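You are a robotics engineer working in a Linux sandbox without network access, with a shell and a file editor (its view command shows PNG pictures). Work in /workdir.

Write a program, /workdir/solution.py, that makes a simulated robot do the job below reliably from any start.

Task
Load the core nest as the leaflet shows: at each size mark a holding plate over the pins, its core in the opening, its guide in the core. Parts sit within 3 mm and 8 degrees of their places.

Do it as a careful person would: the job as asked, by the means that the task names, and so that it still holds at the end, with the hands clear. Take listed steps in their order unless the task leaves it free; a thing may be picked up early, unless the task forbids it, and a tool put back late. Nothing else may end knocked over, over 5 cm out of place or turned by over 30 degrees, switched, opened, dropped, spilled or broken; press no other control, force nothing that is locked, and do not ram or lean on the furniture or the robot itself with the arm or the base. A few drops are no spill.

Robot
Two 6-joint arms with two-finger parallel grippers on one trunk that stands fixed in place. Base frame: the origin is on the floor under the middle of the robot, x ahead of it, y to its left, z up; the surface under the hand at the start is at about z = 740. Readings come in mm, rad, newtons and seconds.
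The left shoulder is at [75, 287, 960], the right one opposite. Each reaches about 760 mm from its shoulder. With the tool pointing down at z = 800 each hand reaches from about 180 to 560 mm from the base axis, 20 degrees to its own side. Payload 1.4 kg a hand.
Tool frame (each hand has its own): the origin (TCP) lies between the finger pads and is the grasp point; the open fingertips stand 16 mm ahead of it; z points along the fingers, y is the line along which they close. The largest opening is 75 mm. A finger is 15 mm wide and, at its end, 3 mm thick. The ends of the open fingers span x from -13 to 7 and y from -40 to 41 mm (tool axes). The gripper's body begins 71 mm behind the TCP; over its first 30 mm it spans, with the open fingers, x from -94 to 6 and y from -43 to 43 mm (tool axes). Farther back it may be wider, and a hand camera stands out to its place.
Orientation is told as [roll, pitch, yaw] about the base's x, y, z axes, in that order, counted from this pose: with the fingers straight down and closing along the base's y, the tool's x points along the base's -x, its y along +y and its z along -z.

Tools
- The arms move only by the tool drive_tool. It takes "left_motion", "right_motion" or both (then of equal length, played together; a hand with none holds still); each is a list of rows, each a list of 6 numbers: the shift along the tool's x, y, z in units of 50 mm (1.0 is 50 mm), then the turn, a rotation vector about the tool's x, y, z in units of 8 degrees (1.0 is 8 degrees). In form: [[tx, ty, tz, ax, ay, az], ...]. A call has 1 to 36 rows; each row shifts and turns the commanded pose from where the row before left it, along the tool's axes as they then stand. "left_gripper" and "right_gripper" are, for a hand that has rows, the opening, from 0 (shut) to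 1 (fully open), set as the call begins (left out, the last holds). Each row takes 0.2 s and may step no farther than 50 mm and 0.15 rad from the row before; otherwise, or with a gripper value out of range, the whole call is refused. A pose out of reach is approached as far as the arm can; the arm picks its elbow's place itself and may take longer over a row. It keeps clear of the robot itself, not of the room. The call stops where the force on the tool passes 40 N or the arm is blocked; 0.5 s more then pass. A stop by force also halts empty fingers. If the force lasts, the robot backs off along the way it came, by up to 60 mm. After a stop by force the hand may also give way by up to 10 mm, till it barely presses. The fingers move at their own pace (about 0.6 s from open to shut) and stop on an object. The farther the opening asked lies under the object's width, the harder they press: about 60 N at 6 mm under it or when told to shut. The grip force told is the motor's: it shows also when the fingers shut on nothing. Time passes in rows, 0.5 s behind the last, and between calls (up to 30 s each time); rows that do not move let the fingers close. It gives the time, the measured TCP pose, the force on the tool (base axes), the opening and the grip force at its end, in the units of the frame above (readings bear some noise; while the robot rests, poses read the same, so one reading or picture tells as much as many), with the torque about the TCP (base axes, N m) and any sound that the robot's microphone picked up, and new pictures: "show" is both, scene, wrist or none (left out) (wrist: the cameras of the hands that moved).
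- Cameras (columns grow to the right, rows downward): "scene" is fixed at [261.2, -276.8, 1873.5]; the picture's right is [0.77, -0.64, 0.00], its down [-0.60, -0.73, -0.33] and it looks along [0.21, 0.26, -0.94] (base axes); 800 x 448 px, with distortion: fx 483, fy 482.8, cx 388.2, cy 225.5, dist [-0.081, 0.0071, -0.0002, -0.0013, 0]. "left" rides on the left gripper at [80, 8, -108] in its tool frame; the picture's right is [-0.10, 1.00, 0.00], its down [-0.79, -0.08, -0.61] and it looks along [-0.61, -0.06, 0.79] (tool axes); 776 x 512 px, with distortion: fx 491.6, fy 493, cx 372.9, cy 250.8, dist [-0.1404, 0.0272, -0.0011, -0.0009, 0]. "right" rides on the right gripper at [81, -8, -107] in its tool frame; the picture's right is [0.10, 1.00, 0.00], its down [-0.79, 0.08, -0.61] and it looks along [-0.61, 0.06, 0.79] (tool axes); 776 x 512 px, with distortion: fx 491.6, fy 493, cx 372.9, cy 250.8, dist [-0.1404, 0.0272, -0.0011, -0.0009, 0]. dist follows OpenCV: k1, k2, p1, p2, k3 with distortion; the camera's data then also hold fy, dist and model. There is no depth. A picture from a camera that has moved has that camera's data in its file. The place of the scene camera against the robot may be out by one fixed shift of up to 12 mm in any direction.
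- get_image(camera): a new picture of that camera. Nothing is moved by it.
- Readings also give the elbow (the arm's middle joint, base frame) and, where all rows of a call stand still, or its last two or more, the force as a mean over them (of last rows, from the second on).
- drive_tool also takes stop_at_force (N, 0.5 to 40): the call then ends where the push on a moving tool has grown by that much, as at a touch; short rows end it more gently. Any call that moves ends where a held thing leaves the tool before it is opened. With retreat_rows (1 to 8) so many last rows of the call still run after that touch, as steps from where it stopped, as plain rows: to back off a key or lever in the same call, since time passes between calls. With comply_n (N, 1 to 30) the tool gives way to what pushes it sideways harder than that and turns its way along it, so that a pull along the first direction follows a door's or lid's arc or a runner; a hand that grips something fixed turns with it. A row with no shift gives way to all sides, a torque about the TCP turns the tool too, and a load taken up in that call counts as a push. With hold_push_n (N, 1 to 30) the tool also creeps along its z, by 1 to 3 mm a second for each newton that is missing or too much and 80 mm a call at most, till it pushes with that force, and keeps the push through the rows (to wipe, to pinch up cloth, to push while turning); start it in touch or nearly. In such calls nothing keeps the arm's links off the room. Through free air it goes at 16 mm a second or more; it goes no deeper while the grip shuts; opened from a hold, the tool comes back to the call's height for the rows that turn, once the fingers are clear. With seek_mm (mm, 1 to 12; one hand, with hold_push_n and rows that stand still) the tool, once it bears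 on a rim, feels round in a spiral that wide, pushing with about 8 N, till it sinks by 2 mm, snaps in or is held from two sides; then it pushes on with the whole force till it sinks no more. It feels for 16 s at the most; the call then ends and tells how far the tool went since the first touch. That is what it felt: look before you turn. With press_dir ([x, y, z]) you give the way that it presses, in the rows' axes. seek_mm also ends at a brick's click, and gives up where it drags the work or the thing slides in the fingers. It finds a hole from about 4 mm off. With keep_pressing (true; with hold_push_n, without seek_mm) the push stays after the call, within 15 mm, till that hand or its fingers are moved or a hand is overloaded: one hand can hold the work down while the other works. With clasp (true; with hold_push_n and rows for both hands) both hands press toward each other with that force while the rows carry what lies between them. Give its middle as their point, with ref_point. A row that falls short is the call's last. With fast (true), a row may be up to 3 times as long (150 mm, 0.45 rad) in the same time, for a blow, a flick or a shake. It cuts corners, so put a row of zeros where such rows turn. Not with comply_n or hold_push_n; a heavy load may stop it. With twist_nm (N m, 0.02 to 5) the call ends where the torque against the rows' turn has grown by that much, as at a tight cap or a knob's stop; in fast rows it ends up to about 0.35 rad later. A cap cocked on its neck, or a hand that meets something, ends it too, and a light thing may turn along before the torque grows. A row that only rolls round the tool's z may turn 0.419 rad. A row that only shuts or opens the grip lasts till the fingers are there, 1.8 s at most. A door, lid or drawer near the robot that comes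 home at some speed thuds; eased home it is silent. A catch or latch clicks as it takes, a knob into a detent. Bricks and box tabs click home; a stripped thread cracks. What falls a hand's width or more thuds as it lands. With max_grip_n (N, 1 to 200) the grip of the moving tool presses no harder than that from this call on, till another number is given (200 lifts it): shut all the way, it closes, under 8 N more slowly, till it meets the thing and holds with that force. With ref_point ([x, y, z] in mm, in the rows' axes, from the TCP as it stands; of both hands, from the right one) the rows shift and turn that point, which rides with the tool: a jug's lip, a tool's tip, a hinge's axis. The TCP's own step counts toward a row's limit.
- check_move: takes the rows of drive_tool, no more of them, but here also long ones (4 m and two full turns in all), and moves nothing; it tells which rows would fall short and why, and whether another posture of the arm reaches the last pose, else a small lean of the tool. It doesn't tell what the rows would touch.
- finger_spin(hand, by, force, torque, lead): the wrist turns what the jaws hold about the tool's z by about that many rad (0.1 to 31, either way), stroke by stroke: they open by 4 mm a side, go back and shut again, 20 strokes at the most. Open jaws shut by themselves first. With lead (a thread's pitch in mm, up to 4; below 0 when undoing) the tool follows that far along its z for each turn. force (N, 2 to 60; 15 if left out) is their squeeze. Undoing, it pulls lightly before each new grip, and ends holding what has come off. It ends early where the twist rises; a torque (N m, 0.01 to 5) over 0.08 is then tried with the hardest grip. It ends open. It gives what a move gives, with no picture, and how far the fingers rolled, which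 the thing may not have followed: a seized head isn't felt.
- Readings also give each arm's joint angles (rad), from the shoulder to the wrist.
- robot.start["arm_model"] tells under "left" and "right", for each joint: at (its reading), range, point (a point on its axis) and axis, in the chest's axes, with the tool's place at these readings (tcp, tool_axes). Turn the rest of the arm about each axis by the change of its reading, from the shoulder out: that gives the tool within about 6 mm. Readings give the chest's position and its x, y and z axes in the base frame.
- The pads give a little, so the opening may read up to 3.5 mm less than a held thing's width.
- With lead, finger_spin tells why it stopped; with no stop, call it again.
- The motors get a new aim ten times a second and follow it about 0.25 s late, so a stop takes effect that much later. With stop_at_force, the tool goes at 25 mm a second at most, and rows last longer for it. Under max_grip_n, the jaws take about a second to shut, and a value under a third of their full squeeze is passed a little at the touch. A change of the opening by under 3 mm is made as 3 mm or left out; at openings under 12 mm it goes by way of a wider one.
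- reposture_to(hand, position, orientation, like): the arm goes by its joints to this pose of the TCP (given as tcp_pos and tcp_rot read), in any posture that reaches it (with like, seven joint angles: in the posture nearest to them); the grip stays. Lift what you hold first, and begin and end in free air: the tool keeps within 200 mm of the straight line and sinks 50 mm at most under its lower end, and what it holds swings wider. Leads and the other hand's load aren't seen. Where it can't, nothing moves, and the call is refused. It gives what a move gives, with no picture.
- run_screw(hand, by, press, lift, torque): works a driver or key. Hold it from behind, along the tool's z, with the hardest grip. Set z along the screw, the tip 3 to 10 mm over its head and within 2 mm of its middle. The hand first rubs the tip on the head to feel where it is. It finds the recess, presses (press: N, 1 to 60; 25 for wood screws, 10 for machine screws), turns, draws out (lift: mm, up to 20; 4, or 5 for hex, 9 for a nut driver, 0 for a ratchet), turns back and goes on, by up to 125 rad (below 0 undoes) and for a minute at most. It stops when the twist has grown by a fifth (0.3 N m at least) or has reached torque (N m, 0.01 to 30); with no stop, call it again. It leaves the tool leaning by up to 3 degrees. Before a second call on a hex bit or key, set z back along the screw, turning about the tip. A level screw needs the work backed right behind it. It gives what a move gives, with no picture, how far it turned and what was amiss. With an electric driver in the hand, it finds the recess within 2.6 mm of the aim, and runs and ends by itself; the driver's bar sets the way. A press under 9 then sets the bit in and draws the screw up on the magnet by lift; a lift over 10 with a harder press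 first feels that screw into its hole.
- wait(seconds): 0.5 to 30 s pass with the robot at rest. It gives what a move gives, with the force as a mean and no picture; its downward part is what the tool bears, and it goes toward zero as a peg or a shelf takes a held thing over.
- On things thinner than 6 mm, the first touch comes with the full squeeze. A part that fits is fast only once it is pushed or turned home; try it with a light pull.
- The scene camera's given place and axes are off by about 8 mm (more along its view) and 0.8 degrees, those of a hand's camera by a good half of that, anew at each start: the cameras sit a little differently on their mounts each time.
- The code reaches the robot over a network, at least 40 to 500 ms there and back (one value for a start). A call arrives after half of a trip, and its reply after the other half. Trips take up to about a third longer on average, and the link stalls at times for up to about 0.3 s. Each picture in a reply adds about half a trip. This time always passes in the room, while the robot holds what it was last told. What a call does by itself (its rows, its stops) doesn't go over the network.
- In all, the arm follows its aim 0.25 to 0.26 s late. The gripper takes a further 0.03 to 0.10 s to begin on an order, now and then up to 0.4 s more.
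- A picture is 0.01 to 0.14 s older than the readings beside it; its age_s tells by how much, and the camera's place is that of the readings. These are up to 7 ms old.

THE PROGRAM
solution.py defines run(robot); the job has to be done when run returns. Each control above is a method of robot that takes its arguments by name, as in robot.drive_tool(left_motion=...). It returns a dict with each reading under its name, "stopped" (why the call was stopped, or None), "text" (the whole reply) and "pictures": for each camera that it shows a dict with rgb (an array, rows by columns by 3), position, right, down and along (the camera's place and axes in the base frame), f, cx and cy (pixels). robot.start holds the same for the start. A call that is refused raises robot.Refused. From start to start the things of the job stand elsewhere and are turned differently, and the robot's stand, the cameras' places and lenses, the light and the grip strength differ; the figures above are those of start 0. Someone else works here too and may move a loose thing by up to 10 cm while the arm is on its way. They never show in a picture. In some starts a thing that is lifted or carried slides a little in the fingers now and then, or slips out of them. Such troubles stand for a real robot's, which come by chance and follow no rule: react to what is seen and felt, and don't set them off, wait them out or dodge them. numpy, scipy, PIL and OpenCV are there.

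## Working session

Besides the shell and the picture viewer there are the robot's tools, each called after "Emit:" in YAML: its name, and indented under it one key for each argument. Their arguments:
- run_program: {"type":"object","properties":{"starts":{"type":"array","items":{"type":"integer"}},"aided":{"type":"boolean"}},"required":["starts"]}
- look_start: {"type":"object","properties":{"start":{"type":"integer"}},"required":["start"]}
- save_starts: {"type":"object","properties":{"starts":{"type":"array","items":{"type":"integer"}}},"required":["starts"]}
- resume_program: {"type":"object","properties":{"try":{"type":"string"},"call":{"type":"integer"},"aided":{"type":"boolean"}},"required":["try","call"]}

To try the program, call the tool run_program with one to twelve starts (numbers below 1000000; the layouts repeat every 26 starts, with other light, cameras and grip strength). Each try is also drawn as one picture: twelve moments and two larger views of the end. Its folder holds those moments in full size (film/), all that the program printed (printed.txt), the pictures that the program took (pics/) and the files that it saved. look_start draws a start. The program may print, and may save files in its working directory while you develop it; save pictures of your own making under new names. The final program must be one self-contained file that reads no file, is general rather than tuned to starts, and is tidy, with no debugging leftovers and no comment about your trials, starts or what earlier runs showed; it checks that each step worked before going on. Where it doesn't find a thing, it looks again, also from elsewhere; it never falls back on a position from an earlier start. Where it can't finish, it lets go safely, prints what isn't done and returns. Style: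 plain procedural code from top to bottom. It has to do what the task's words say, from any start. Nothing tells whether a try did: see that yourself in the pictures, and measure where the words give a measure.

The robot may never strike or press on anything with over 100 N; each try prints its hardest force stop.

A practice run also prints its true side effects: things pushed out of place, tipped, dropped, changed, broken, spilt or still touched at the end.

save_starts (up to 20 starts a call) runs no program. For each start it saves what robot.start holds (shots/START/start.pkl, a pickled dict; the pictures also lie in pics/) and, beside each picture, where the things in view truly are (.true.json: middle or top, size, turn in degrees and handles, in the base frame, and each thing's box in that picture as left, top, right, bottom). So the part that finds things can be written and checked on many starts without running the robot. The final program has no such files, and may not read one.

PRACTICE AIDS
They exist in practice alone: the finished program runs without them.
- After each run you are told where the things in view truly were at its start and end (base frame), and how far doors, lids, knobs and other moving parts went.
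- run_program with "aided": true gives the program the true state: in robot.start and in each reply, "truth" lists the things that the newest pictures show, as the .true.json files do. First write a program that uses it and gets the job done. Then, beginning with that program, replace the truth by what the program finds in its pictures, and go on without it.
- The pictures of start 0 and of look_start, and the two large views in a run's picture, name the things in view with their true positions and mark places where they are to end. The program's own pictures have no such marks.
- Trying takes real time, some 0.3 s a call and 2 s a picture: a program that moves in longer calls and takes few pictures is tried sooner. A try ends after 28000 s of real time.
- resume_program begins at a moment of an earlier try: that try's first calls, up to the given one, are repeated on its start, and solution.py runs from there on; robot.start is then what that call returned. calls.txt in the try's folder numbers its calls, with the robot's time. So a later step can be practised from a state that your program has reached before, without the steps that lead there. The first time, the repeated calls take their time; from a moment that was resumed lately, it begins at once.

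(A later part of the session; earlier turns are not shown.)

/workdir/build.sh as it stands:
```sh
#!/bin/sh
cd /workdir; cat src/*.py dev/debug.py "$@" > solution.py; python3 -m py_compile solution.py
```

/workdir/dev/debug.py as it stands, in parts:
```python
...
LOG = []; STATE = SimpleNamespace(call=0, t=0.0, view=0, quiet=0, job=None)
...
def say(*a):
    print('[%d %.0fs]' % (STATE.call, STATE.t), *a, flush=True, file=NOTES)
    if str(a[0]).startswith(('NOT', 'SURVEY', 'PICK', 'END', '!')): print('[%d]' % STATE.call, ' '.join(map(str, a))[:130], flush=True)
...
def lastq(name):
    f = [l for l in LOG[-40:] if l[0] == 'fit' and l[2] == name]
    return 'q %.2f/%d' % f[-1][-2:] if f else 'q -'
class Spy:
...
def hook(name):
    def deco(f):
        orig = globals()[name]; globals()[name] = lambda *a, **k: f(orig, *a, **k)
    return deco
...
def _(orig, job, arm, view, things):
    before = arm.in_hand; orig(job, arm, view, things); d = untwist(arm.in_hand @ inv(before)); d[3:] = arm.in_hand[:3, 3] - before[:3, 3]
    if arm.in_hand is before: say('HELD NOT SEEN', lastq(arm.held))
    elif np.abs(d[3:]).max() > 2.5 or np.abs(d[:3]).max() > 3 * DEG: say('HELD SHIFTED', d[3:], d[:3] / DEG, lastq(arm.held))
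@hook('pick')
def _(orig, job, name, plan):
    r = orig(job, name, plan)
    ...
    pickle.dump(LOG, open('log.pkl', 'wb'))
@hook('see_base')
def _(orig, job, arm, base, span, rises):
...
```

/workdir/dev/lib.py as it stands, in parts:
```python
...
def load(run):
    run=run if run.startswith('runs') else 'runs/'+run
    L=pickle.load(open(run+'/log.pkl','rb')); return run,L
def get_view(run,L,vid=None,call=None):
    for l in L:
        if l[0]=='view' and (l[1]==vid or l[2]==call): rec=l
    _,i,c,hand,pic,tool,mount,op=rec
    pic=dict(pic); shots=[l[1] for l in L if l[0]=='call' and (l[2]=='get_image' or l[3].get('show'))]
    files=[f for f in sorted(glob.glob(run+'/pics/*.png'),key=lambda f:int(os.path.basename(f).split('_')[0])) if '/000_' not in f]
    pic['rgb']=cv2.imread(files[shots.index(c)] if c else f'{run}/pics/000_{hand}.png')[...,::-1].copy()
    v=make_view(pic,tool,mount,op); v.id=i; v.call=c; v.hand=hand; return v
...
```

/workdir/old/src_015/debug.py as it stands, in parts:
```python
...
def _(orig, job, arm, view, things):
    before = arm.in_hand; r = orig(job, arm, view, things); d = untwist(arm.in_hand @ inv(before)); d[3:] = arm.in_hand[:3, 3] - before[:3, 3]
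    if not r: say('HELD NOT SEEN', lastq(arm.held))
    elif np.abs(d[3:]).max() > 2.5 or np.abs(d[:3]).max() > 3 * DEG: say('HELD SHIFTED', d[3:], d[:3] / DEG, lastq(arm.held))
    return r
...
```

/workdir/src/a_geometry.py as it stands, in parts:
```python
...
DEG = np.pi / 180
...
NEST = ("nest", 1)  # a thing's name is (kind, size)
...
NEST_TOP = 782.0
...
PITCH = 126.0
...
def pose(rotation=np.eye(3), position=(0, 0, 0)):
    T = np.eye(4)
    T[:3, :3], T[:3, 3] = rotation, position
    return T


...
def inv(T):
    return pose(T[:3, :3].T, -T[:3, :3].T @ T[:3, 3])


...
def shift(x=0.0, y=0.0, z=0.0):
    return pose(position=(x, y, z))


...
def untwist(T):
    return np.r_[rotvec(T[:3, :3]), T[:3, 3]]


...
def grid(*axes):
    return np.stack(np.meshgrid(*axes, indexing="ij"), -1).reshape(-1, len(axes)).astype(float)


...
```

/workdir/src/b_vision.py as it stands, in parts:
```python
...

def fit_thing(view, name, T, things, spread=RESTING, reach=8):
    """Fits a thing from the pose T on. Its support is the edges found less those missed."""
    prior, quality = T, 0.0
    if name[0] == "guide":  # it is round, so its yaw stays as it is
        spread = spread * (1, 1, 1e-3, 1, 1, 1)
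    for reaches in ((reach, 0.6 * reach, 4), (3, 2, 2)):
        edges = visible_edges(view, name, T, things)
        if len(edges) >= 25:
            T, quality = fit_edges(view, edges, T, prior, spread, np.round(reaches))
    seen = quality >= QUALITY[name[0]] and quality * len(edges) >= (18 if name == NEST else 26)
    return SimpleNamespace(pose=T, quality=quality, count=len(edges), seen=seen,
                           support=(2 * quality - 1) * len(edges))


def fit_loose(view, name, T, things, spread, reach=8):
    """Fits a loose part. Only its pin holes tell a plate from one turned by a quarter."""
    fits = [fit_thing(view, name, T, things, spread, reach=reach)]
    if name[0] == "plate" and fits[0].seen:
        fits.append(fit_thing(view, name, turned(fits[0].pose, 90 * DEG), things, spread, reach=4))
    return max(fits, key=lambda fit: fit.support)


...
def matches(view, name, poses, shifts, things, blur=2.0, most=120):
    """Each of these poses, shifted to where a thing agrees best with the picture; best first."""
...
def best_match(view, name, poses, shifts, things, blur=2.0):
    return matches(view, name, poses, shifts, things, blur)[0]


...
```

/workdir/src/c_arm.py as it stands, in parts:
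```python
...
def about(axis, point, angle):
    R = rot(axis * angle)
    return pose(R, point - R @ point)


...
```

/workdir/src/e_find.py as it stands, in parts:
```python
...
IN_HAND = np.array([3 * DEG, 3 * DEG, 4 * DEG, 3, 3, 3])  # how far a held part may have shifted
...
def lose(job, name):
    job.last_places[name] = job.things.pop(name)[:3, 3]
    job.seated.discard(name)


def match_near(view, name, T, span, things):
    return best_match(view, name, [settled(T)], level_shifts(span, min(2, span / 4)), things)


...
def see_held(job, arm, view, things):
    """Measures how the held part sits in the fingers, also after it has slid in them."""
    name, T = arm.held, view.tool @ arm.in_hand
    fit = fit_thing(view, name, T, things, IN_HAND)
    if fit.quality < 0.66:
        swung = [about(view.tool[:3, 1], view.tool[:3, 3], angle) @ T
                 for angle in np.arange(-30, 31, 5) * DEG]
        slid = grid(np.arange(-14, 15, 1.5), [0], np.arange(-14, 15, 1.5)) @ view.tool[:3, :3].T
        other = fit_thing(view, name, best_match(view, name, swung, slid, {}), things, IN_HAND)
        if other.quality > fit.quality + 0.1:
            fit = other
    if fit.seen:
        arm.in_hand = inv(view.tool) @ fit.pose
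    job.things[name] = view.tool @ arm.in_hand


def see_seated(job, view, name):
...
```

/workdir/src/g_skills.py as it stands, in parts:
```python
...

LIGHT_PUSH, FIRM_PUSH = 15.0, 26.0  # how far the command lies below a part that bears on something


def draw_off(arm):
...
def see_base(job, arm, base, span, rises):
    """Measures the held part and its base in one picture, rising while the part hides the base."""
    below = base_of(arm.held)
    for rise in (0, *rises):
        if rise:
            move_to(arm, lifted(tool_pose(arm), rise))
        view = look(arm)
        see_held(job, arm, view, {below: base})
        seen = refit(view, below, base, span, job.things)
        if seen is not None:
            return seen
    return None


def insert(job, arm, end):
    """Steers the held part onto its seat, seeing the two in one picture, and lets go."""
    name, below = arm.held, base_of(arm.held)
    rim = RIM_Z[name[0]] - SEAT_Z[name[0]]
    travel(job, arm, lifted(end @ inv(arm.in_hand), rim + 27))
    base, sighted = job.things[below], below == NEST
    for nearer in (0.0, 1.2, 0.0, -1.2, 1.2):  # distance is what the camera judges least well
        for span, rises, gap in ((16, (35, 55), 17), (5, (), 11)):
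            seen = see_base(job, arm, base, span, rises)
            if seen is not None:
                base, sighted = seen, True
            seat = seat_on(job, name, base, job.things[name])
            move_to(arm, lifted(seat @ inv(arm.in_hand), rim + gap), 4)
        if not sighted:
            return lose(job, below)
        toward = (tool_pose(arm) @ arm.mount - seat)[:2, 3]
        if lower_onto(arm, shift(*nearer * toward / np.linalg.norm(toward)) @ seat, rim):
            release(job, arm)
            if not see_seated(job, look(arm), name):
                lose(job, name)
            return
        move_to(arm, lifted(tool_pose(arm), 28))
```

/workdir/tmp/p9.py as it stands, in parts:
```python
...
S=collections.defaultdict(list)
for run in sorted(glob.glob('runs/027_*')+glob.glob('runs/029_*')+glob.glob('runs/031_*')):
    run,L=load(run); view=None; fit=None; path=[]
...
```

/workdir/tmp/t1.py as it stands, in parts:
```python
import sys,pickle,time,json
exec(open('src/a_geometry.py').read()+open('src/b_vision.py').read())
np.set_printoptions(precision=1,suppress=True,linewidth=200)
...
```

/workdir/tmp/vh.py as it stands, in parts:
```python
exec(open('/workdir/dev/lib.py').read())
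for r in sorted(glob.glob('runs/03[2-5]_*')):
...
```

View /workdir/tmp/b.png

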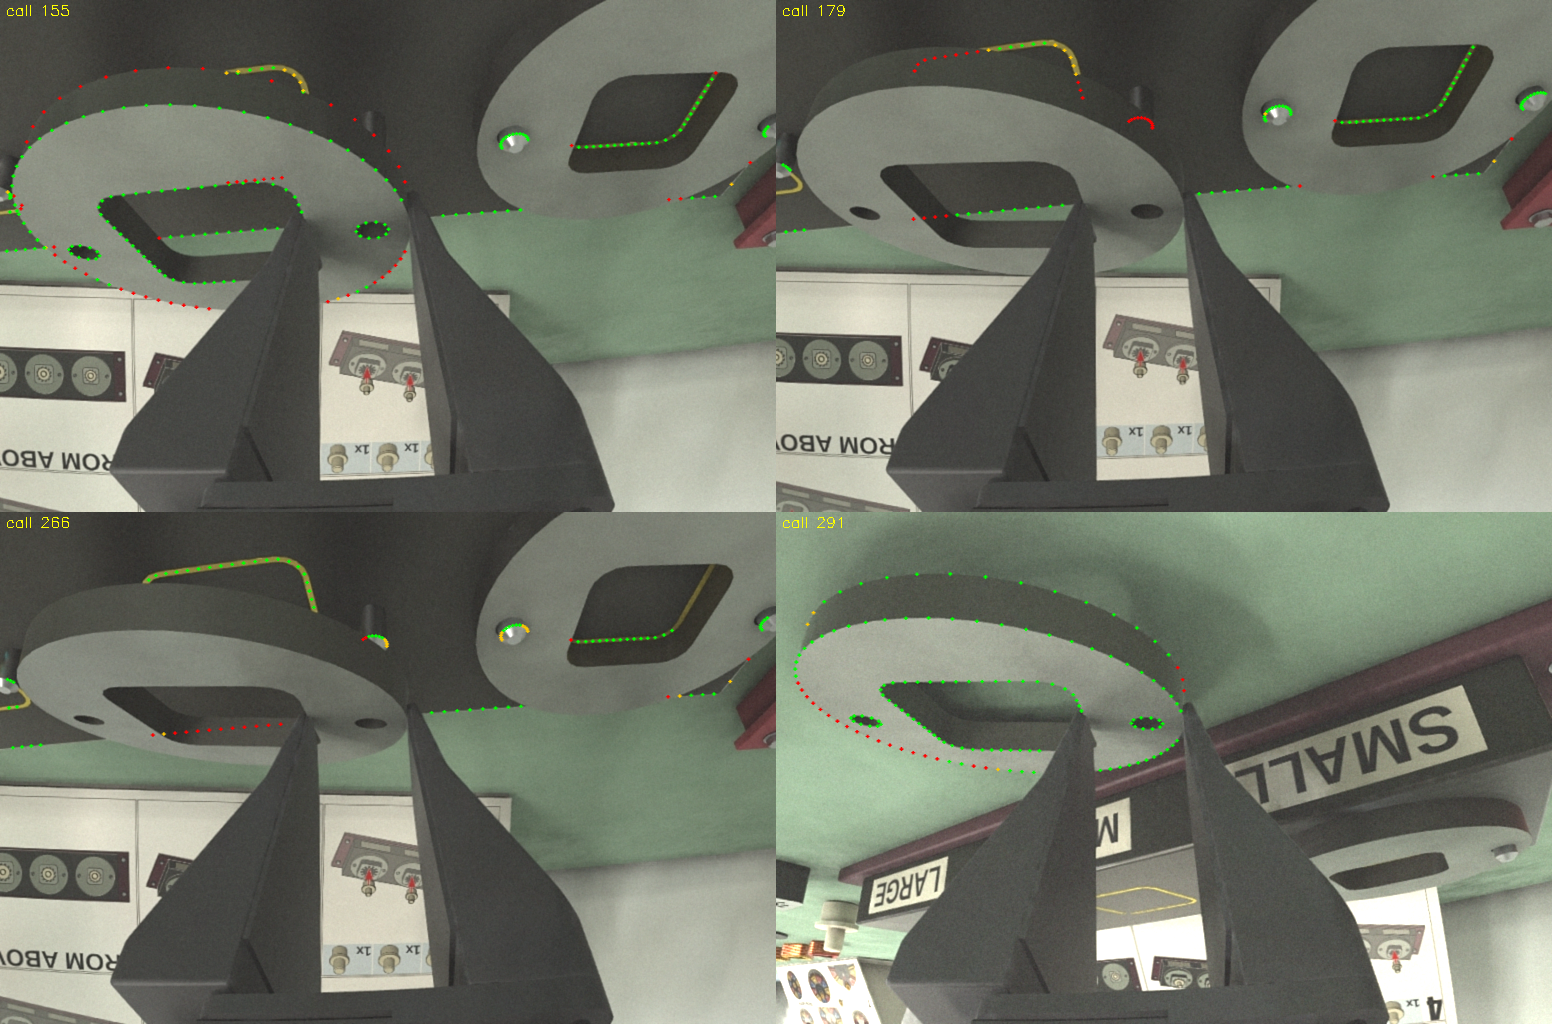

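View /workdir/tmp/a.png

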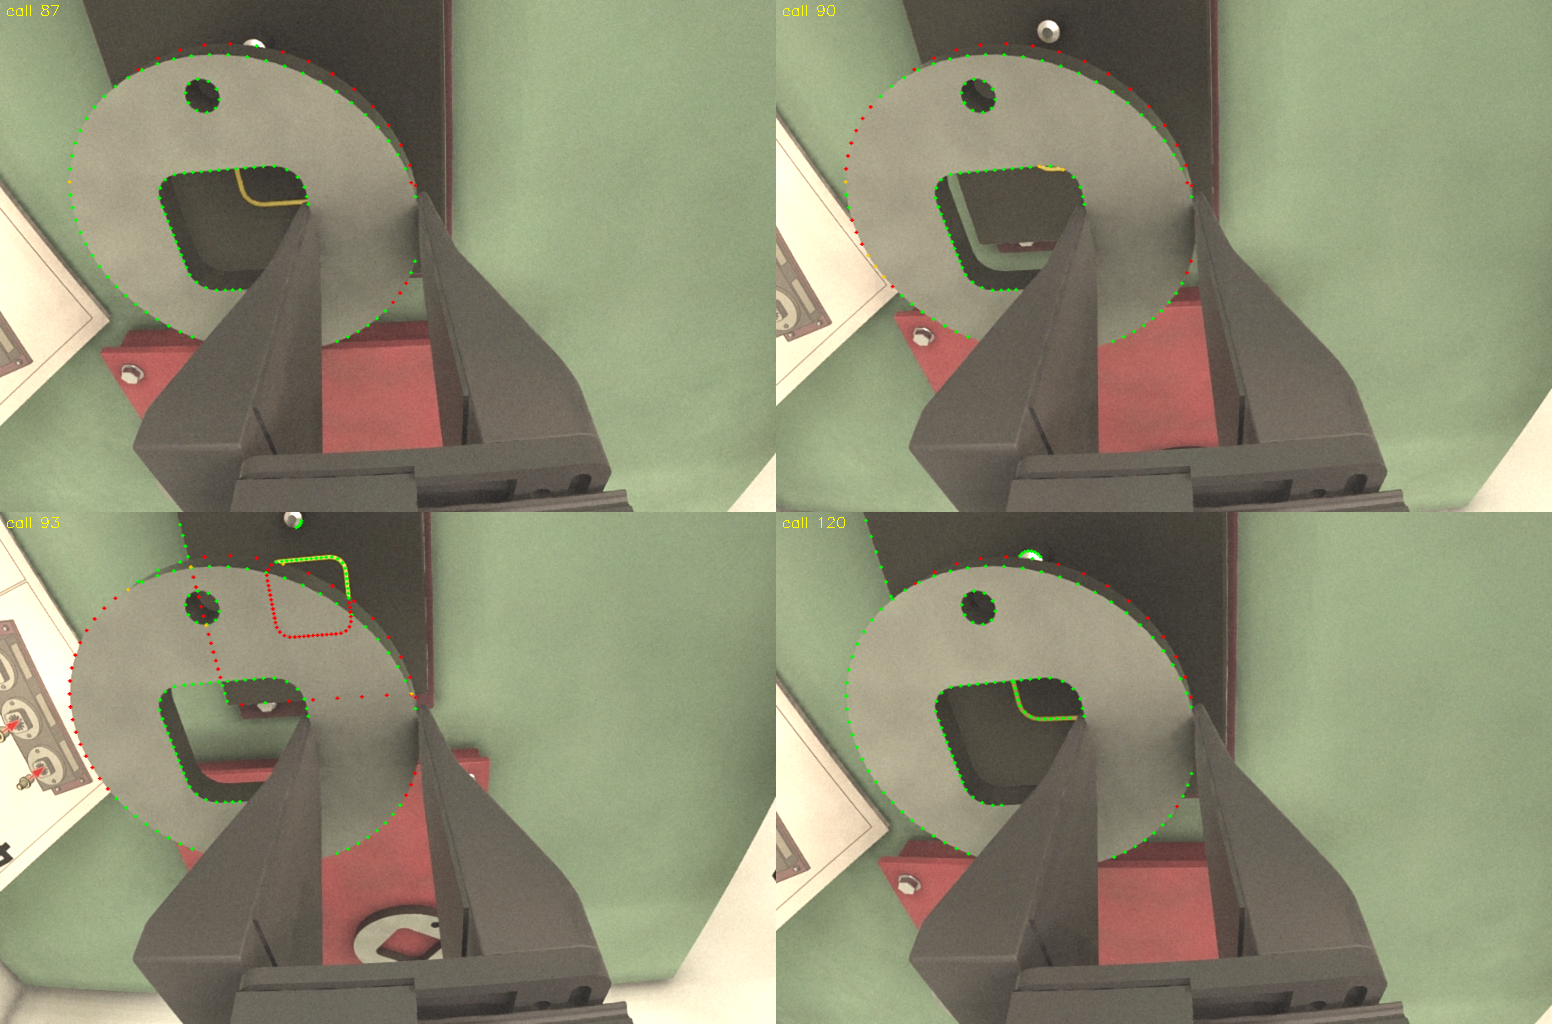

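```bash
cd /workdir && cat > tmp/lo.py <<'E'
exec(open('/workdir/dev/lib.py').read())
import inspect
src=open('src/b_vision.py').read()
f=src[src.index('def fit_thing'):src.index('def fit_loose')].replace('len(edges) >= 25','len(edges) >= 14').replace('(18 if','(14 if')
exec(f)
for r in sorted(glob.glob('runs/03[1-6]_*')+glob.glob('runs/027_*')):
    if not os.path.exists(r+'/log.pkl'): continue
    run,L=load(r); V={l[1]:l for l in L if l[0]=='view'}
    for l in L:
        if l[0]=='fit' and l[2]==NEST and l[9]<30 and len(l[4])>3:
            held=[n for n,T in l[4].items() if n[0]=='plate' and NEST_TOP+60>T[2,3]>NEST_TOP+18]
            if not held: continue
            try: v=get_view(run,L,vid=l[1])
            except Exception as e: continue
            th=l[4]; N=th[NEST]; out=[]
            for span,sh in ((16,(0,0)),(16,(6,-5)),(16,(-7,6))):
                T=match_near(v,NEST,shift(*sh)@N,span,th); fit=fit_thing(v,NEST,T,th)
                seat=shift((held[0][1]-1)*PITCH)
                out.append('%s %.2f/%d%s'%((fit.pose@seat-N@seat)[:3,3],fit.quality,fit.count,'' if fit.seen else ' NO'))
            print(r[5:],v.call,held[0][1],'h %.0f'%(th[held[0]][2,3]-NEST_TOP-15),*out,flush=True)
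E
OMP_NUM_THREADS=1 timeout 550 python3 tmp/lo.py
```

```text
027_start168 84 0 h 26 [-2.1 -3.4  0.4] 0.93/30 [-2.1 -3.4  0.4] 0.92/26 [-7.  6.  0.] 0.00/19 NO
027_start168 87 0 h 16 [-2.2 -2.2  0.9] 0.92/26 [22.9 -5.2 -0.1] 0.11/27 NO [-4.2  5.9  0. ] 0.05/19 NO
027_start174 105 0 h 14 [-4.3 -1.2  1.4] 0.96/26 [-4.3 -1.2  1.4] 1.00/25 [-9.4  6.1 -0. ] 0.04/23 NO
031_start192 86 0 h 25 [-1.2 -1.6  0. ] 1.00/29 [-1.2 -1.6  0. ] 1.00/29 [-7.  6.  0.] 0.00/19 NO
031_start192 117 0 h 16 [-0.5  0.5 -1.1] 0.88/26 [-0.5  0.5 -1.1] 0.88/26 [-9.7  6.  -0. ] 0.05/21 NO
032_start220 90 0 h 21 [-0.9 -3.7  1.2] 1.00/32 [-0.9 -3.7  1.2] 0.97/33 [-5.2  5.9  0. ] 0.05/21 NO
032_start220 94 0 h 15 [-1.2 -1.8  2.6] 0.96/27 [-1.2 -1.8  2.6] 0.96/27 [-12.7   4.2  -0.1] 0.10/20 NO
032_start221 103 0 h 15 [ 6.2 -0.2 -1.3] 1.00/23 [ 6.1 -0.3 -1.1] 0.96/23 [-10.2   6.1  -0. ] 0.06/18 NO
032_start226 108 0 h 16 [-3.4 -1.5  1.7] 1.00/27 [ 7.9 -1.4  0.1] 0.23/35 NO [ -3.8 -10.3   1.1] 0.35/37 NO
033_start244 87 0 h 27 [-3.6 -1.1 -0.3] 1.00/29 [-3.6 -1.1 -0.3] 1.00/29 [-3.6  5.9 -0.1] 0.50/20 NO
033_start244 90 0 h 17 [-3.9 -0.9 -0.8] 1.00/23 [-3.8 -0.8 -1.1] 1.00/23 [-3.7  5.9 -0.9] 0.55/22 NO
033_start246 88 0 h 25 [-2.4 -2.2  0.8] 0.95/21 [ 8.2 -2.5  0. ] 0.25/28 NO [-4.6  5.9  0. ] 0.06/18 NO
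033_start246 91 0 h 19 [-2.  -0.5  0.4] 1.00/18 [45.8 -7.8  0.1] 0.09/23 NO [-3.5 -2.4  3.9] 0.89/19
033_start246 126 1 h 18 [-1.5 -0.9  0.8] 0.89/27 [-2.  -1.5  1.7] 0.93/28 [-6.5  6.1  0. ] 0.05/20 NO
035_start252 105 0 h 22 [-4.  -0.8 -0.1] 1.00/25 [ 8.4 -2.   0.1] 0.21/24 NO [-5.6  5.9  0. ] 0.06/18 NO
035_start252 109 0 h 15 [-3.5  0.6  0.8] 0.96/23 [-3.5  0.6  0.8] 0.96/23 [-3.6  0.4  1. ] 1.00/23
035_start252 134 0 h 23 [-3.7  0.1  1. ] 0.92/25 [-3.7  0.1  1. ] 0.92/25 [-3.6  0.1  1. ] 0.92/24
035_start252 137 0 h 18 [-3.4 -0.1 -0.3] 1.00/20 [ 5.5 -3.1  0. ] 0.04/24 NO [-3.4 -0.1 -0.3] 1.00/20
035_start252 161 0 h 24 [-3.1  0.6  0.3] 0.94/18 [ 5.3 -5.1  0. ] 0.06/35 NO [-3.1  0.6  0.3] 0.86/21
035_start252 164 0 h 17 [-3.   1.8 -0.3] 1.00/20 [ 6. -5.  0.] 0.00/28 NO [-3.   1.8 -0.3] 1.00/21
035_start252 188 0 h 23 [-2.8  1.5  0.3] 1.00/19 [-2.8  1.5  0.3] 1.00/19 [-2.8  1.4  0.3] 1.00/19
035_start252 191 0 h 18 [-3.4  1.4  0.4] 1.00/20 [ 6. -5. -0.] 0.00/25 NO [-3.4  1.4  0.5] 0.95/20
035_start252 215 0 h 23 [-2.6  2.2  0.7] 1.00/22 [-2.5 -4.8  0.3] 0.15/26 NO [-2.4  4.3 -1.4] 0.52/21 NO
035_start252 218 0 h 16 [-3.7  1.3 -0. ] 1.00/24 [-3.6  1.3 -0.1] 1.00/24 [-3.7  1.3 -0. ] 1.00/23
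036_start220 93 0 h 19 [-0.6 -3.6  1.7] 0.96/24 [-0.6 -3.6  1.7] 0.96/24 [-3.2  5.8  0. ] 0.04/23 NO
036_start226 105 0 h 15 [-3.5 -2.1  2. ] 0.96/28 [ 6.7 -1.5 -0.1] 0.22/41 NO [-4.2  5.8  0. ] 0.07/27 NO
036_start244 87 0 h 26 [-5.2 -0.5 -0.4] 0.52/27 [-4.5 -1.1 -0.4] 0.97/29 [-4.3  5.9 -0.9] 0.43/21 NO
036_start244 96 0 h 16 [-4.3 -0.1 -1.2] 1.00/19 [-4.1 -5.2  3.7] 0.36/25 NO [-4.2  5.9 -0.9] 0.53/19 NO
036_start244 120 0 h 23 [-3.6  1.1  0.2] 1.00/27 [-3.6  1.1  0.2] 1.00/27 [-3.6  1.1  0.2] 1.00/27
036_start244 124 0 h 14 [-3.9  1.3 -1.1] 0.96/24 [-3.9  1.3 -1. ] 0.96/25 [-3.9  1.3 -1. ] 0.96/24
036_start246 88 0 h 26 [-2.8 -3.   1.2] 0.95/21 [ 7.5 -3.   0. ] 0.26/23 NO [-5.8  5.9  0. ] 0.06/17 NO
036_start246 94 0 h 20 [-2.6 -2.4  0.2] 1.00/19 [12.4 -3.4  0.1] 0.19/32 NO [-6.   5.9  0. ] 0.06/18 NO
036_start246 128 1 h 17 [-1.9 -1.6  1. ] 0.82/28 [-1.9 -1.7  1.1] 0.82/28 [-9.2  5.7 -0. ] 0.05/21 NO
036_start252 106 0 h 25 [-4.2  0.3 -0.3] 1.00/19 [ 5.9 -4.7  0. ] 0.03/31 NO [-4.2  0.3 -0.3] 1.00/19
036_start252 114 0 h 16 [-4.4  0.5 -0.1] 0.95/22 [ 5.5 -3.2  0. ] 0.04/24 NO [-4.4  0.5 -0.1] 0.91/23
```

```bash
cd /workdir && grep -H "HELD NOT SEEN\|HELD SHIFTED" runs/02[5-7]_*/notes.txt runs/03[1-6]_*/notes.txt | grep -c SHIFTED; grep -H "HELD NOT SEEN" runs/02[5-7]_*/notes.txt runs/03[0-6]_*/notes.txt | cut -c6-90
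```

```text
104
026_start145/notes.txt:[273 485s] HELD NOT SEEN q 0.56/61
027_start156/notes.txt:[440 880s] HELD NOT SEEN q 0.52/69
027_start175/notes.txt:[435 719s] HELD NOT SEEN q 0.51/95
032_start227/notes.txt:[434 696s] HELD NOT SEEN q 0.45/97
032_start234/notes.txt:[468 805s] HELD NOT SEEN q 0.51/37
036_start246/notes.txt:[539 1126s] HELD NOT SEEN q 0.32/34
036_start252/notes.txt:[179 306s] HELD NOT SEEN q 0.17/121
036_start252/notes.txt:[183 311s] HELD NOT SEEN q 0.19/119
036_start252/notes.txt:[207 337s] HELD NOT SEEN q 0.12/129
036_start252/notes.txt:[210 342s] HELD NOT SEEN q 0.18/132
036_start252/notes.txt:[234 367s] HELD NOT SEEN q 0.23/127
036_start252/notes.txt:[237 371s] HELD NOT SEEN q 0.21/141
036_start252/notes.txt:[263 399s] HELD NOT SEEN q 0.06/36
036_start252/notes.txt:[266 403s] HELD NOT SEEN q 0.22/138
```

```bash
cd /workdir && cat > tmp/sh.py <<'E'
exec(open('/workdir/dev/lib.py').read())
cases=[]
for r in sorted(glob.glob('runs/03[1-6]_*')+glob.glob('runs/02[67]_*')):
    if not os.path.exists(r+'/log.pkl'): continue
    import re
    calls=[int(re.match(r'\[(\d+)',l).group(1)) for l in open(r+'/notes.txt') if 'HELD NOT SEEN' in l or ('HELD SHIFTED' in l and max(abs(float(x)) for x in re.findall(r'-?\d+\.\d*',l.split('SHIFTED')[1].split(' q ')[0]))>6)]
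    if not calls: continue
    run,L=load(r)
    for c in calls:
        v=get_view(run,L,call=c); l=[l for l in L if l[0]=='fit' and l[1]==v.id][0]; name,T,things=l[2:5]
        out=[]
        for step,blur,k in ((5,2,1),(5,2,4),(5,3.5,4),(2.5,2,1),(2.5,3.5,5)):
            t=time.time()
            swung=[about(v.tool[:3,1],v.tool[:3,3],a)@T for a in np.arange(-30,31,step)*DEG]
            slid=grid(np.arange(-14,15,1.5),[0],np.arange(-14,15,1.5))@v.tool[:3,:3].T
            F=[fit_thing(v,name,M,things,IN_HAND) for M in matches(v,name,swung,slid,{},blur)[:k]]
            f=max(F,key=lambda f:f.support); d=untwist(inv(v.tool)@f.pose@inv(inv(v.tool)@T))
            out.append('%.2f/%d(%.0f)'%(f.quality,f.count,d[1]/DEG))
        print(r[5:],c,name,'first %.2f/%d'%l[8:10],*out,'%.1fs'%(time.time()-t),flush=True)
E
OMP_NUM_THREADS=1 timeout 560 python3 tmp/sh.py
```

```text
026_start126 85 ('plate', 0) first 0.81/125 0.81/125(-0) 0.81/125(-0) 0.81/125(-0) 0.81/125(-0) 0.81/125(-0) 0.2s
026_start129 91 ('plate', 0) first 0.85/124 0.86/125(0) 0.86/125(0) 0.86/125(0) 0.86/125(0) 0.86/125(0) 0.2s
026_start137 182 ('plate', 2) first 0.74/129 0.73/135(-0) 0.74/135(-0) 0.74/135(-0) 0.73/135(-0) 0.74/135(-0) 0.1s
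026_start145 273 ('core', 0) first 0.15/124 0.56/61(31) 0.75/116(-3) 0.75/116(-3) 0.75/116(-3) 0.75/116(-3) 0.1s
027_start156 440 ('guide', 0) first 0.49/69 0.52/69(0) 0.52/69(0) 0.51/65(-1) 0.52/69(0) 0.52/66(-1) 0.1s
027_start163 119 ('plate', 1) first 0.88/121 0.88/121(-0) 0.88/121(-0) 0.88/121(-0) 0.88/121(-0) 0.88/121(-0) 0.2s
027_start164 361 ('core', 2) first 0.07/120 0.92/121(-1) 0.93/122(-1) 0.93/121(-1) 0.93/121(-1) 0.93/121(-1) 0.2s
027_start175 435 ('guide', 0) first 0.51/95 0.51/95(2) 0.54/96(12) 0.58/97(12) 0.51/95(2) 0.53/95(2) 0.1s
027_start181 90 ('plate', 0) first 0.79/125 0.79/125(0) 0.79/125(0) 0.79/125(0) 0.79/125(0) 0.79/125(0) 0.2s
027_start181 129 ('plate', 1) first 0.06/132 0.88/144(4) 0.89/144(4) 0.89/144(4) 0.88/144(4) 0.89/144(4) 0.2s
032_start219 246 ('plate', 2) first 0.74/131 0.74/131(-0) 0.74/131(-0) 0.75/131(-0) 0.74/131(-0) 0.74/131(-0) 0.2s
032_start220 377 ('core', 2) first 0.16/139 0.83/143(-2) 0.85/143(-2) 0.85/143(-2) 0.84/143(-2) 0.85/143(-2) 0.2s
032_start227 434 ('guide', 0) first 0.49/98 0.45/97(3) 0.49/81(-8) 0.52/97(12) 0.45/97(3) 0.52/97(12) 0.1s
032_start234 468 ('guide', 0) first 0.52/64 0.51/37(-18) 0.51/37(-18) 0.55/67(3) 0.51/37(-18) 0.55/67(3) 0.1s
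033_start240 154 ('plate', 1) first 0.24/114 0.90/117(-0) 0.90/117(-0) 0.90/117(-0) 0.90/117(-0) 0.90/117(-0) 0.2s
033_start248 145 ('plate', 1) first 0.09/131 0.73/139(0) 0.73/139(0) 0.73/139(0) 0.73/139(0) 0.73/139(0) 0.2s
035_start259 132 ('plate', 1) first 0.13/127 0.84/134(0) 0.84/134(0) 0.84/134(0) 0.84/134(0) 0.84/134(0) 0.2s
035_start259 387 ('core', 2) first 0.11/120 0.72/124(-0) 0.72/124(-0) 0.72/124(-0) 0.72/124(-0) 0.72/124(-0) 0.2s
036_start220 90 ('plate', 0) first 0.82/119 0.82/119(-0) 0.82/119(-0) 0.82/119(-0) 0.82/119(-0) 0.82/119(-0) 0.2s
036_start220 317 ('core', 1) first 0.12/119 0.92/120(-0) 0.93/121(-0) 0.92/121(-0) 0.92/120(-0) 0.92/121(-0) 0.1s
036_start244 176 ('plate', 1) first 0.24/123 0.83/126(-0) 0.83/126(-0) 0.83/126(-0) 0.83/126(-0) 0.83/126(-0) 0.2s
036_start246 539 ('guide', 2) first 0.48/69 0.32/34(-24) 0.48/69(1) 0.49/69(1) 0.32/34(-24) 0.49/69(1) 0.1s
036_start252 179 ('plate', 1) first 0.12/138 0.17/121(26) 0.80/143(5) 0.80/143(5) 0.17/121(26) 0.80/143(5) 0.2s
036_start252 183 ('plate', 1) first 0.14/132 0.19/119(25) 0.81/143(5) 0.81/143(5) 0.19/119(25) 0.81/143(5) 0.2s
036_start252 207 ('plate', 1) first 0.12/137 0.12/129(30) 0.74/143(9) 0.74/143(9) 0.12/129(30) 0.74/143(9) 0.2s
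036_start252 210 ('plate', 1) first 0.11/137 0.18/132(23) 0.11/37(31) 0.80/143(9) 0.18/132(23) 0.80/143(9) 0.2s
036_start252 234 ('plate', 1) first 0.13/135 0.23/127(26) 0.23/43(29) 0.23/138(9) 0.17/136(28) 0.22/134(26) 0.2s
036_start252 237 ('plate', 1) first 0.10/139 0.21/141(23) 0.20/35(31) 0.81/145(12) 0.21/141(23) 0.20/35(31) 0.2s
036_start252 263 ('plate', 1) first 0.11/135 0.06/36(30) 0.06/36(30) 0.23/133(24) 0.17/137(27) 0.23/133(24) 0.2s
036_start252 266 ('plate', 1) first 0.10/136 0.22/138(24) 0.17/35(31) 0.80/144(14) 0.22/138(24) 0.09/34(26) 0.2s
036_start252 291 ('plate', 1) first 0.20/135 0.83/144(11) 0.84/144(11) 0.84/144(11) 0.83/144(11) 0.84/144(11) 0.2s
```

```bash
cd /workdir && sed -i 's/((5,2,1),(5,2,4),(5,3.5,4),(2.5,2,1),(2.5,3.5,5))/((5,2,13),(5,3.5,13),(3,2,21),(3,3.5,21))/' tmp/sh.py && OMP_NUM_THREADS=1 timeout 560 python3 tmp/sh.py
```

```text
026_start126 85 ('plate', 0) first 0.81/125 0.82/122(-0) 0.81/125(-0) 0.82/122(-0) 0.81/125(-0) 0.3s
026_start129 91 ('plate', 0) first 0.85/124 0.86/125(0) 0.86/125(0) 0.86/125(0) 0.86/125(0) 0.3s
026_start137 182 ('plate', 2) first 0.74/129 0.74/135(-0) 0.74/135(-0) 0.74/135(-0) 0.74/135(-0) 0.3s
026_start145 273 ('core', 0) first 0.15/124 0.75/116(-3) 0.75/118(-3) 0.75/116(-3) 0.75/116(-3) 0.3s
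027_start156 440 ('guide', 0) first 0.49/69 0.53/68(0) 0.53/68(0) 0.53/68(0) 0.53/68(0) 0.2s
027_start163 119 ('plate', 1) first 0.88/121 0.88/121(-0) 0.88/121(-0) 0.88/121(-0) 0.88/121(-0) 0.3s
027_start164 361 ('core', 2) first 0.07/120 0.93/122(-1) 0.93/122(-1) 0.93/122(-1) 0.93/121(-1) 0.3s
027_start175 435 ('guide', 0) first 0.51/95 0.58/97(13) 0.58/97(12) 0.61/83(-0) 0.59/97(13) 0.3s
027_start181 90 ('plate', 0) first 0.79/125 0.79/125(0) 0.79/125(0) 0.79/125(0) 0.79/125(0) 0.3s
027_start181 129 ('plate', 1) first 0.06/132 0.89/144(4) 0.89/144(4) 0.89/144(4) 0.89/144(4) 0.3s
032_start219 246 ('plate', 2) first 0.74/131 0.75/131(-0) 0.75/131(-0) 0.75/131(-0) 0.75/131(-0) 0.3s
032_start220 377 ('core', 2) first 0.16/139 0.85/143(-2) 0.85/143(-2) 0.86/143(-2) 0.85/143(-2) 0.3s
032_start227 434 ('guide', 0) first 0.49/98 0.53/97(12) 0.53/97(12) 0.53/97(12) 0.53/97(12) 0.3s
032_start234 468 ('guide', 0) first 0.52/64 0.55/67(3) 0.55/67(3) 0.54/65(1) 0.58/64(-0) 0.2s
033_start240 154 ('plate', 1) first 0.24/114 0.90/117(-0) 0.90/117(-0) 0.90/117(-0) 0.90/117(-0) 0.3s
033_start248 145 ('plate', 1) first 0.09/131 0.73/139(0) 0.74/136(0) 0.75/135(0) 0.73/139(0) 0.4s
035_start259 132 ('plate', 1) first 0.13/127 0.84/135(0) 0.84/134(0) 0.84/135(0) 0.84/135(0) 0.4s
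035_start259 387 ('core', 2) first 0.11/120 0.72/123(-0) 0.72/124(-0) 0.72/124(-0) 0.72/124(-0) 0.3s
036_start220 90 ('plate', 0) first 0.82/119 0.82/119(-0) 0.82/119(-0) 0.82/119(-0) 0.82/119(-0) 0.4s
036_start220 317 ('core', 1) first 0.12/119 0.93/121(-0) 0.92/121(-0) 0.93/121(-0) 0.93/121(-0) 0.3s
036_start244 176 ('plate', 1) first 0.24/123 0.83/126(-0) 0.83/126(-0) 0.83/126(-0) 0.83/126(-0) 0.4s
036_start246 539 ('guide', 2) first 0.48/69 0.49/69(1) 0.49/69(1) 0.52/69(-0) 0.48/69(1) 0.3s
036_start252 179 ('plate', 1) first 0.12/138 0.80/143(5) 0.80/143(5) 0.80/143(5) 0.80/143(5) 0.3s
036_start252 183 ('plate', 1) first 0.14/132 0.81/143(5) 0.81/143(5) 0.81/143(5) 0.81/143(5) 0.4s
036_start252 207 ('plate', 1) first 0.12/137 0.74/143(9) 0.74/143(9) 0.74/143(9) 0.74/143(9) 0.4s
036_start252 210 ('plate', 1) first 0.11/137 0.11/37(31) 0.80/143(9) 0.80/143(9) 0.80/143(9) 0.3s
036_start252 234 ('plate', 1) first 0.13/135 0.23/43(29) 0.23/138(9) 0.23/43(29) 0.25/126(25) 0.4s
036_start252 237 ('plate', 1) first 0.10/139 0.20/35(31) 0.81/145(12) 0.20/35(31) 0.81/145(12) 0.4s
036_start252 263 ('plate', 1) first 0.11/135 0.06/36(30) 0.23/133(24) 0.06/36(30) 0.20/127(24) 0.4s
036_start252 266 ('plate', 1) first 0.10/136 0.17/35(31) 0.80/144(14) 0.17/35(31) 0.80/144(14) 0.4s
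036_start252 291 ('plate', 1) first 0.20/135 0.84/144(11) 0.84/144(11) 0.84/144(11) 0.84/144(11) 0.4s
```

```bash
cd /workdir && cp old/src_033/g_skills.py src/g_skills.py && python3 - <<'E'
def sub(p,old,new):
    s=open(p).read(); assert s.count(old)==1,(p,old); open(p,'w').write(s.replace(old,new))
sub('src/b_vision.py','''    prior, quality = T, 0.0
''','''    prior, quality, fewest = T, 0.0, 16 if name == NEST else 26
''')
sub('src/b_vision.py','if len(edges) >= 25:','if len(edges) >= fewest:')
sub('src/b_vision.py','quality * len(edges) >= (18 if name == NEST else 26)','quality * len(edges) >= fewest')
sub('src/e_find.py','''    """Measures how the held part sits in the fingers, also after it has slid in them."""
''','''    """Measures how the held part sits in the fingers, slid or not. Tells whether it shows."""
''')
sub('src/e_find.py','''        other = fit_thing(view, name, best_match(view, name, swung, slid, {}), things, IN_HAND)
''','''        other = max((fit_thing(view, name, match, things, IN_HAND)
                     for match in matches(view, name, swung, slid, {}, 3.5)),
                    key=lambda fit: fit.support)
''')
sub('src/e_find.py','''    job.things[name] = view.tool @ arm.in_hand
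''','''    job.things[name] = view.tool @ arm.in_hand
    return fit.seen
''')
sub('src/g_skills.py','''    for nearer in (0.0, 1.2, 0.0, -1.2, 1.2):  # distance is what the camera judges least well
''','''    for retry, nearer in enumerate(AIMS):
''')
sub('src/g_skills.py','''            see_held(job, arm, view, {below: base})
''','''            shows = see_held(job, arm, view, {below: base})
''')
sub('src/g_skills.py','''            return lose(job, below)
''','''            return lose(job, below)
        if retry and not shows:  # the push has moved it in the fingers, so it is taken afresh
            return
''')
sub('src/g_skills.py','''that bears on something
''','''that bears on something
AIMS = (0.0, 1.2, 0.0, -1.2, 1.2)  # toward the camera, which judges distance least well
''')
s=open('dev/debug.py').read(); s=s[:s.index("@hook('see_base')")]
s=s.replace("before = arm.in_hand; orig(job, arm, view, things);","before = arm.in_hand; r = orig(job, arm, view, things);").replace("say('HELD SHIFTED', d[3:], d[:3] / DEG, lastq(arm.held))\n","say('HELD SHIFTED', d[3:], d[:3] / DEG, lastq(arm.held))\n    return r\n").replace("say('HELD NOT SEEN'","say('! HELD NOT SEEN'")
s=s.replace("f = [l for l in LOG[-40:] if l[0] == 'fit' and l[2] == name]\n    return 'q %.2f/%d' % f[-1][-2:] if f else 'q -'","f = [l for l in LOG[-60:] if l[0] == 'fit' and l[2] == name]\n    return 'q %.2f/%d' % max((l[-2:] for l in f if l[1] == f[-1][1]), key=lambda q: (2 * q[0] - 1) * q[1]) if f else 'q -'")
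open('dev/debug.py','w').write(s)
E
diff -r old/src_033 src; ./build.sh; cat src/*.py | awk 'length>100'
```

```text
diff -r old/src_033/b_vision.py src/b_vision.py
126c126
<     prior, quality = T, 0.0
---
>     prior, quality, fewest = T, 0.0, 16 if name == NEST else 26
131c131
<         if len(edges) >= 25:
---
>         if len(edges) >= fewest:
133c133
<     seen = quality >= QUALITY[name[0]] and quality * len(edges) >= (18 if name == NEST else 26)
---
>     seen = quality >= QUALITY[name[0]] and quality * len(edges) >= fewest
diff -r old/src_033/e_find.py src/e_find.py
68c68
<     """Measures how the held part sits in the fingers, also after it has slid in them."""
---
>     """Measures how the held part sits in the fingers, slid or not. Tells whether it shows."""
75c75,77
<         other = fit_thing(view, name, best_match(view, name, swung, slid, {}), things, IN_HAND)
---
>         other = max((fit_thing(view, name, match, things, IN_HAND)
>                      for match in matches(view, name, swung, slid, {}, 3.5)),
>                     key=lambda fit: fit.support)
80a83
>     return fit.seen
diff -r old/src_033/g_skills.py src/g_skills.py
5a6
> AIMS = (0.0, 1.2, 0.0, -1.2, 1.2)  # toward the camera, which judges distance least well
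114c115
<     for nearer in (0.0, 1.2, 0.0, -1.2, 1.2):  # distance is what the camera judges least well
---
>     for retry, nearer in enumerate(AIMS):
117c118
<             see_held(job, arm, view, {below: base})
---
>             shows = see_held(job, arm, view, {below: base})
124a126,127
>         if retry and not shows:  # the push has moved it in the fingers, so it is taken afresh
>             return
diff -r old/src_033/h_job.py src/h_job.py
23c23,24
<         spot = easiest(job, arm, name, spots, inv(arm.in_hand))[1]
---
>         grasp = lifted(inv(arm.in_hand), 3)  # the fingertips may come down as far as the table
>         spot = easiest(job, arm, name, spots, grasp)[1]
```

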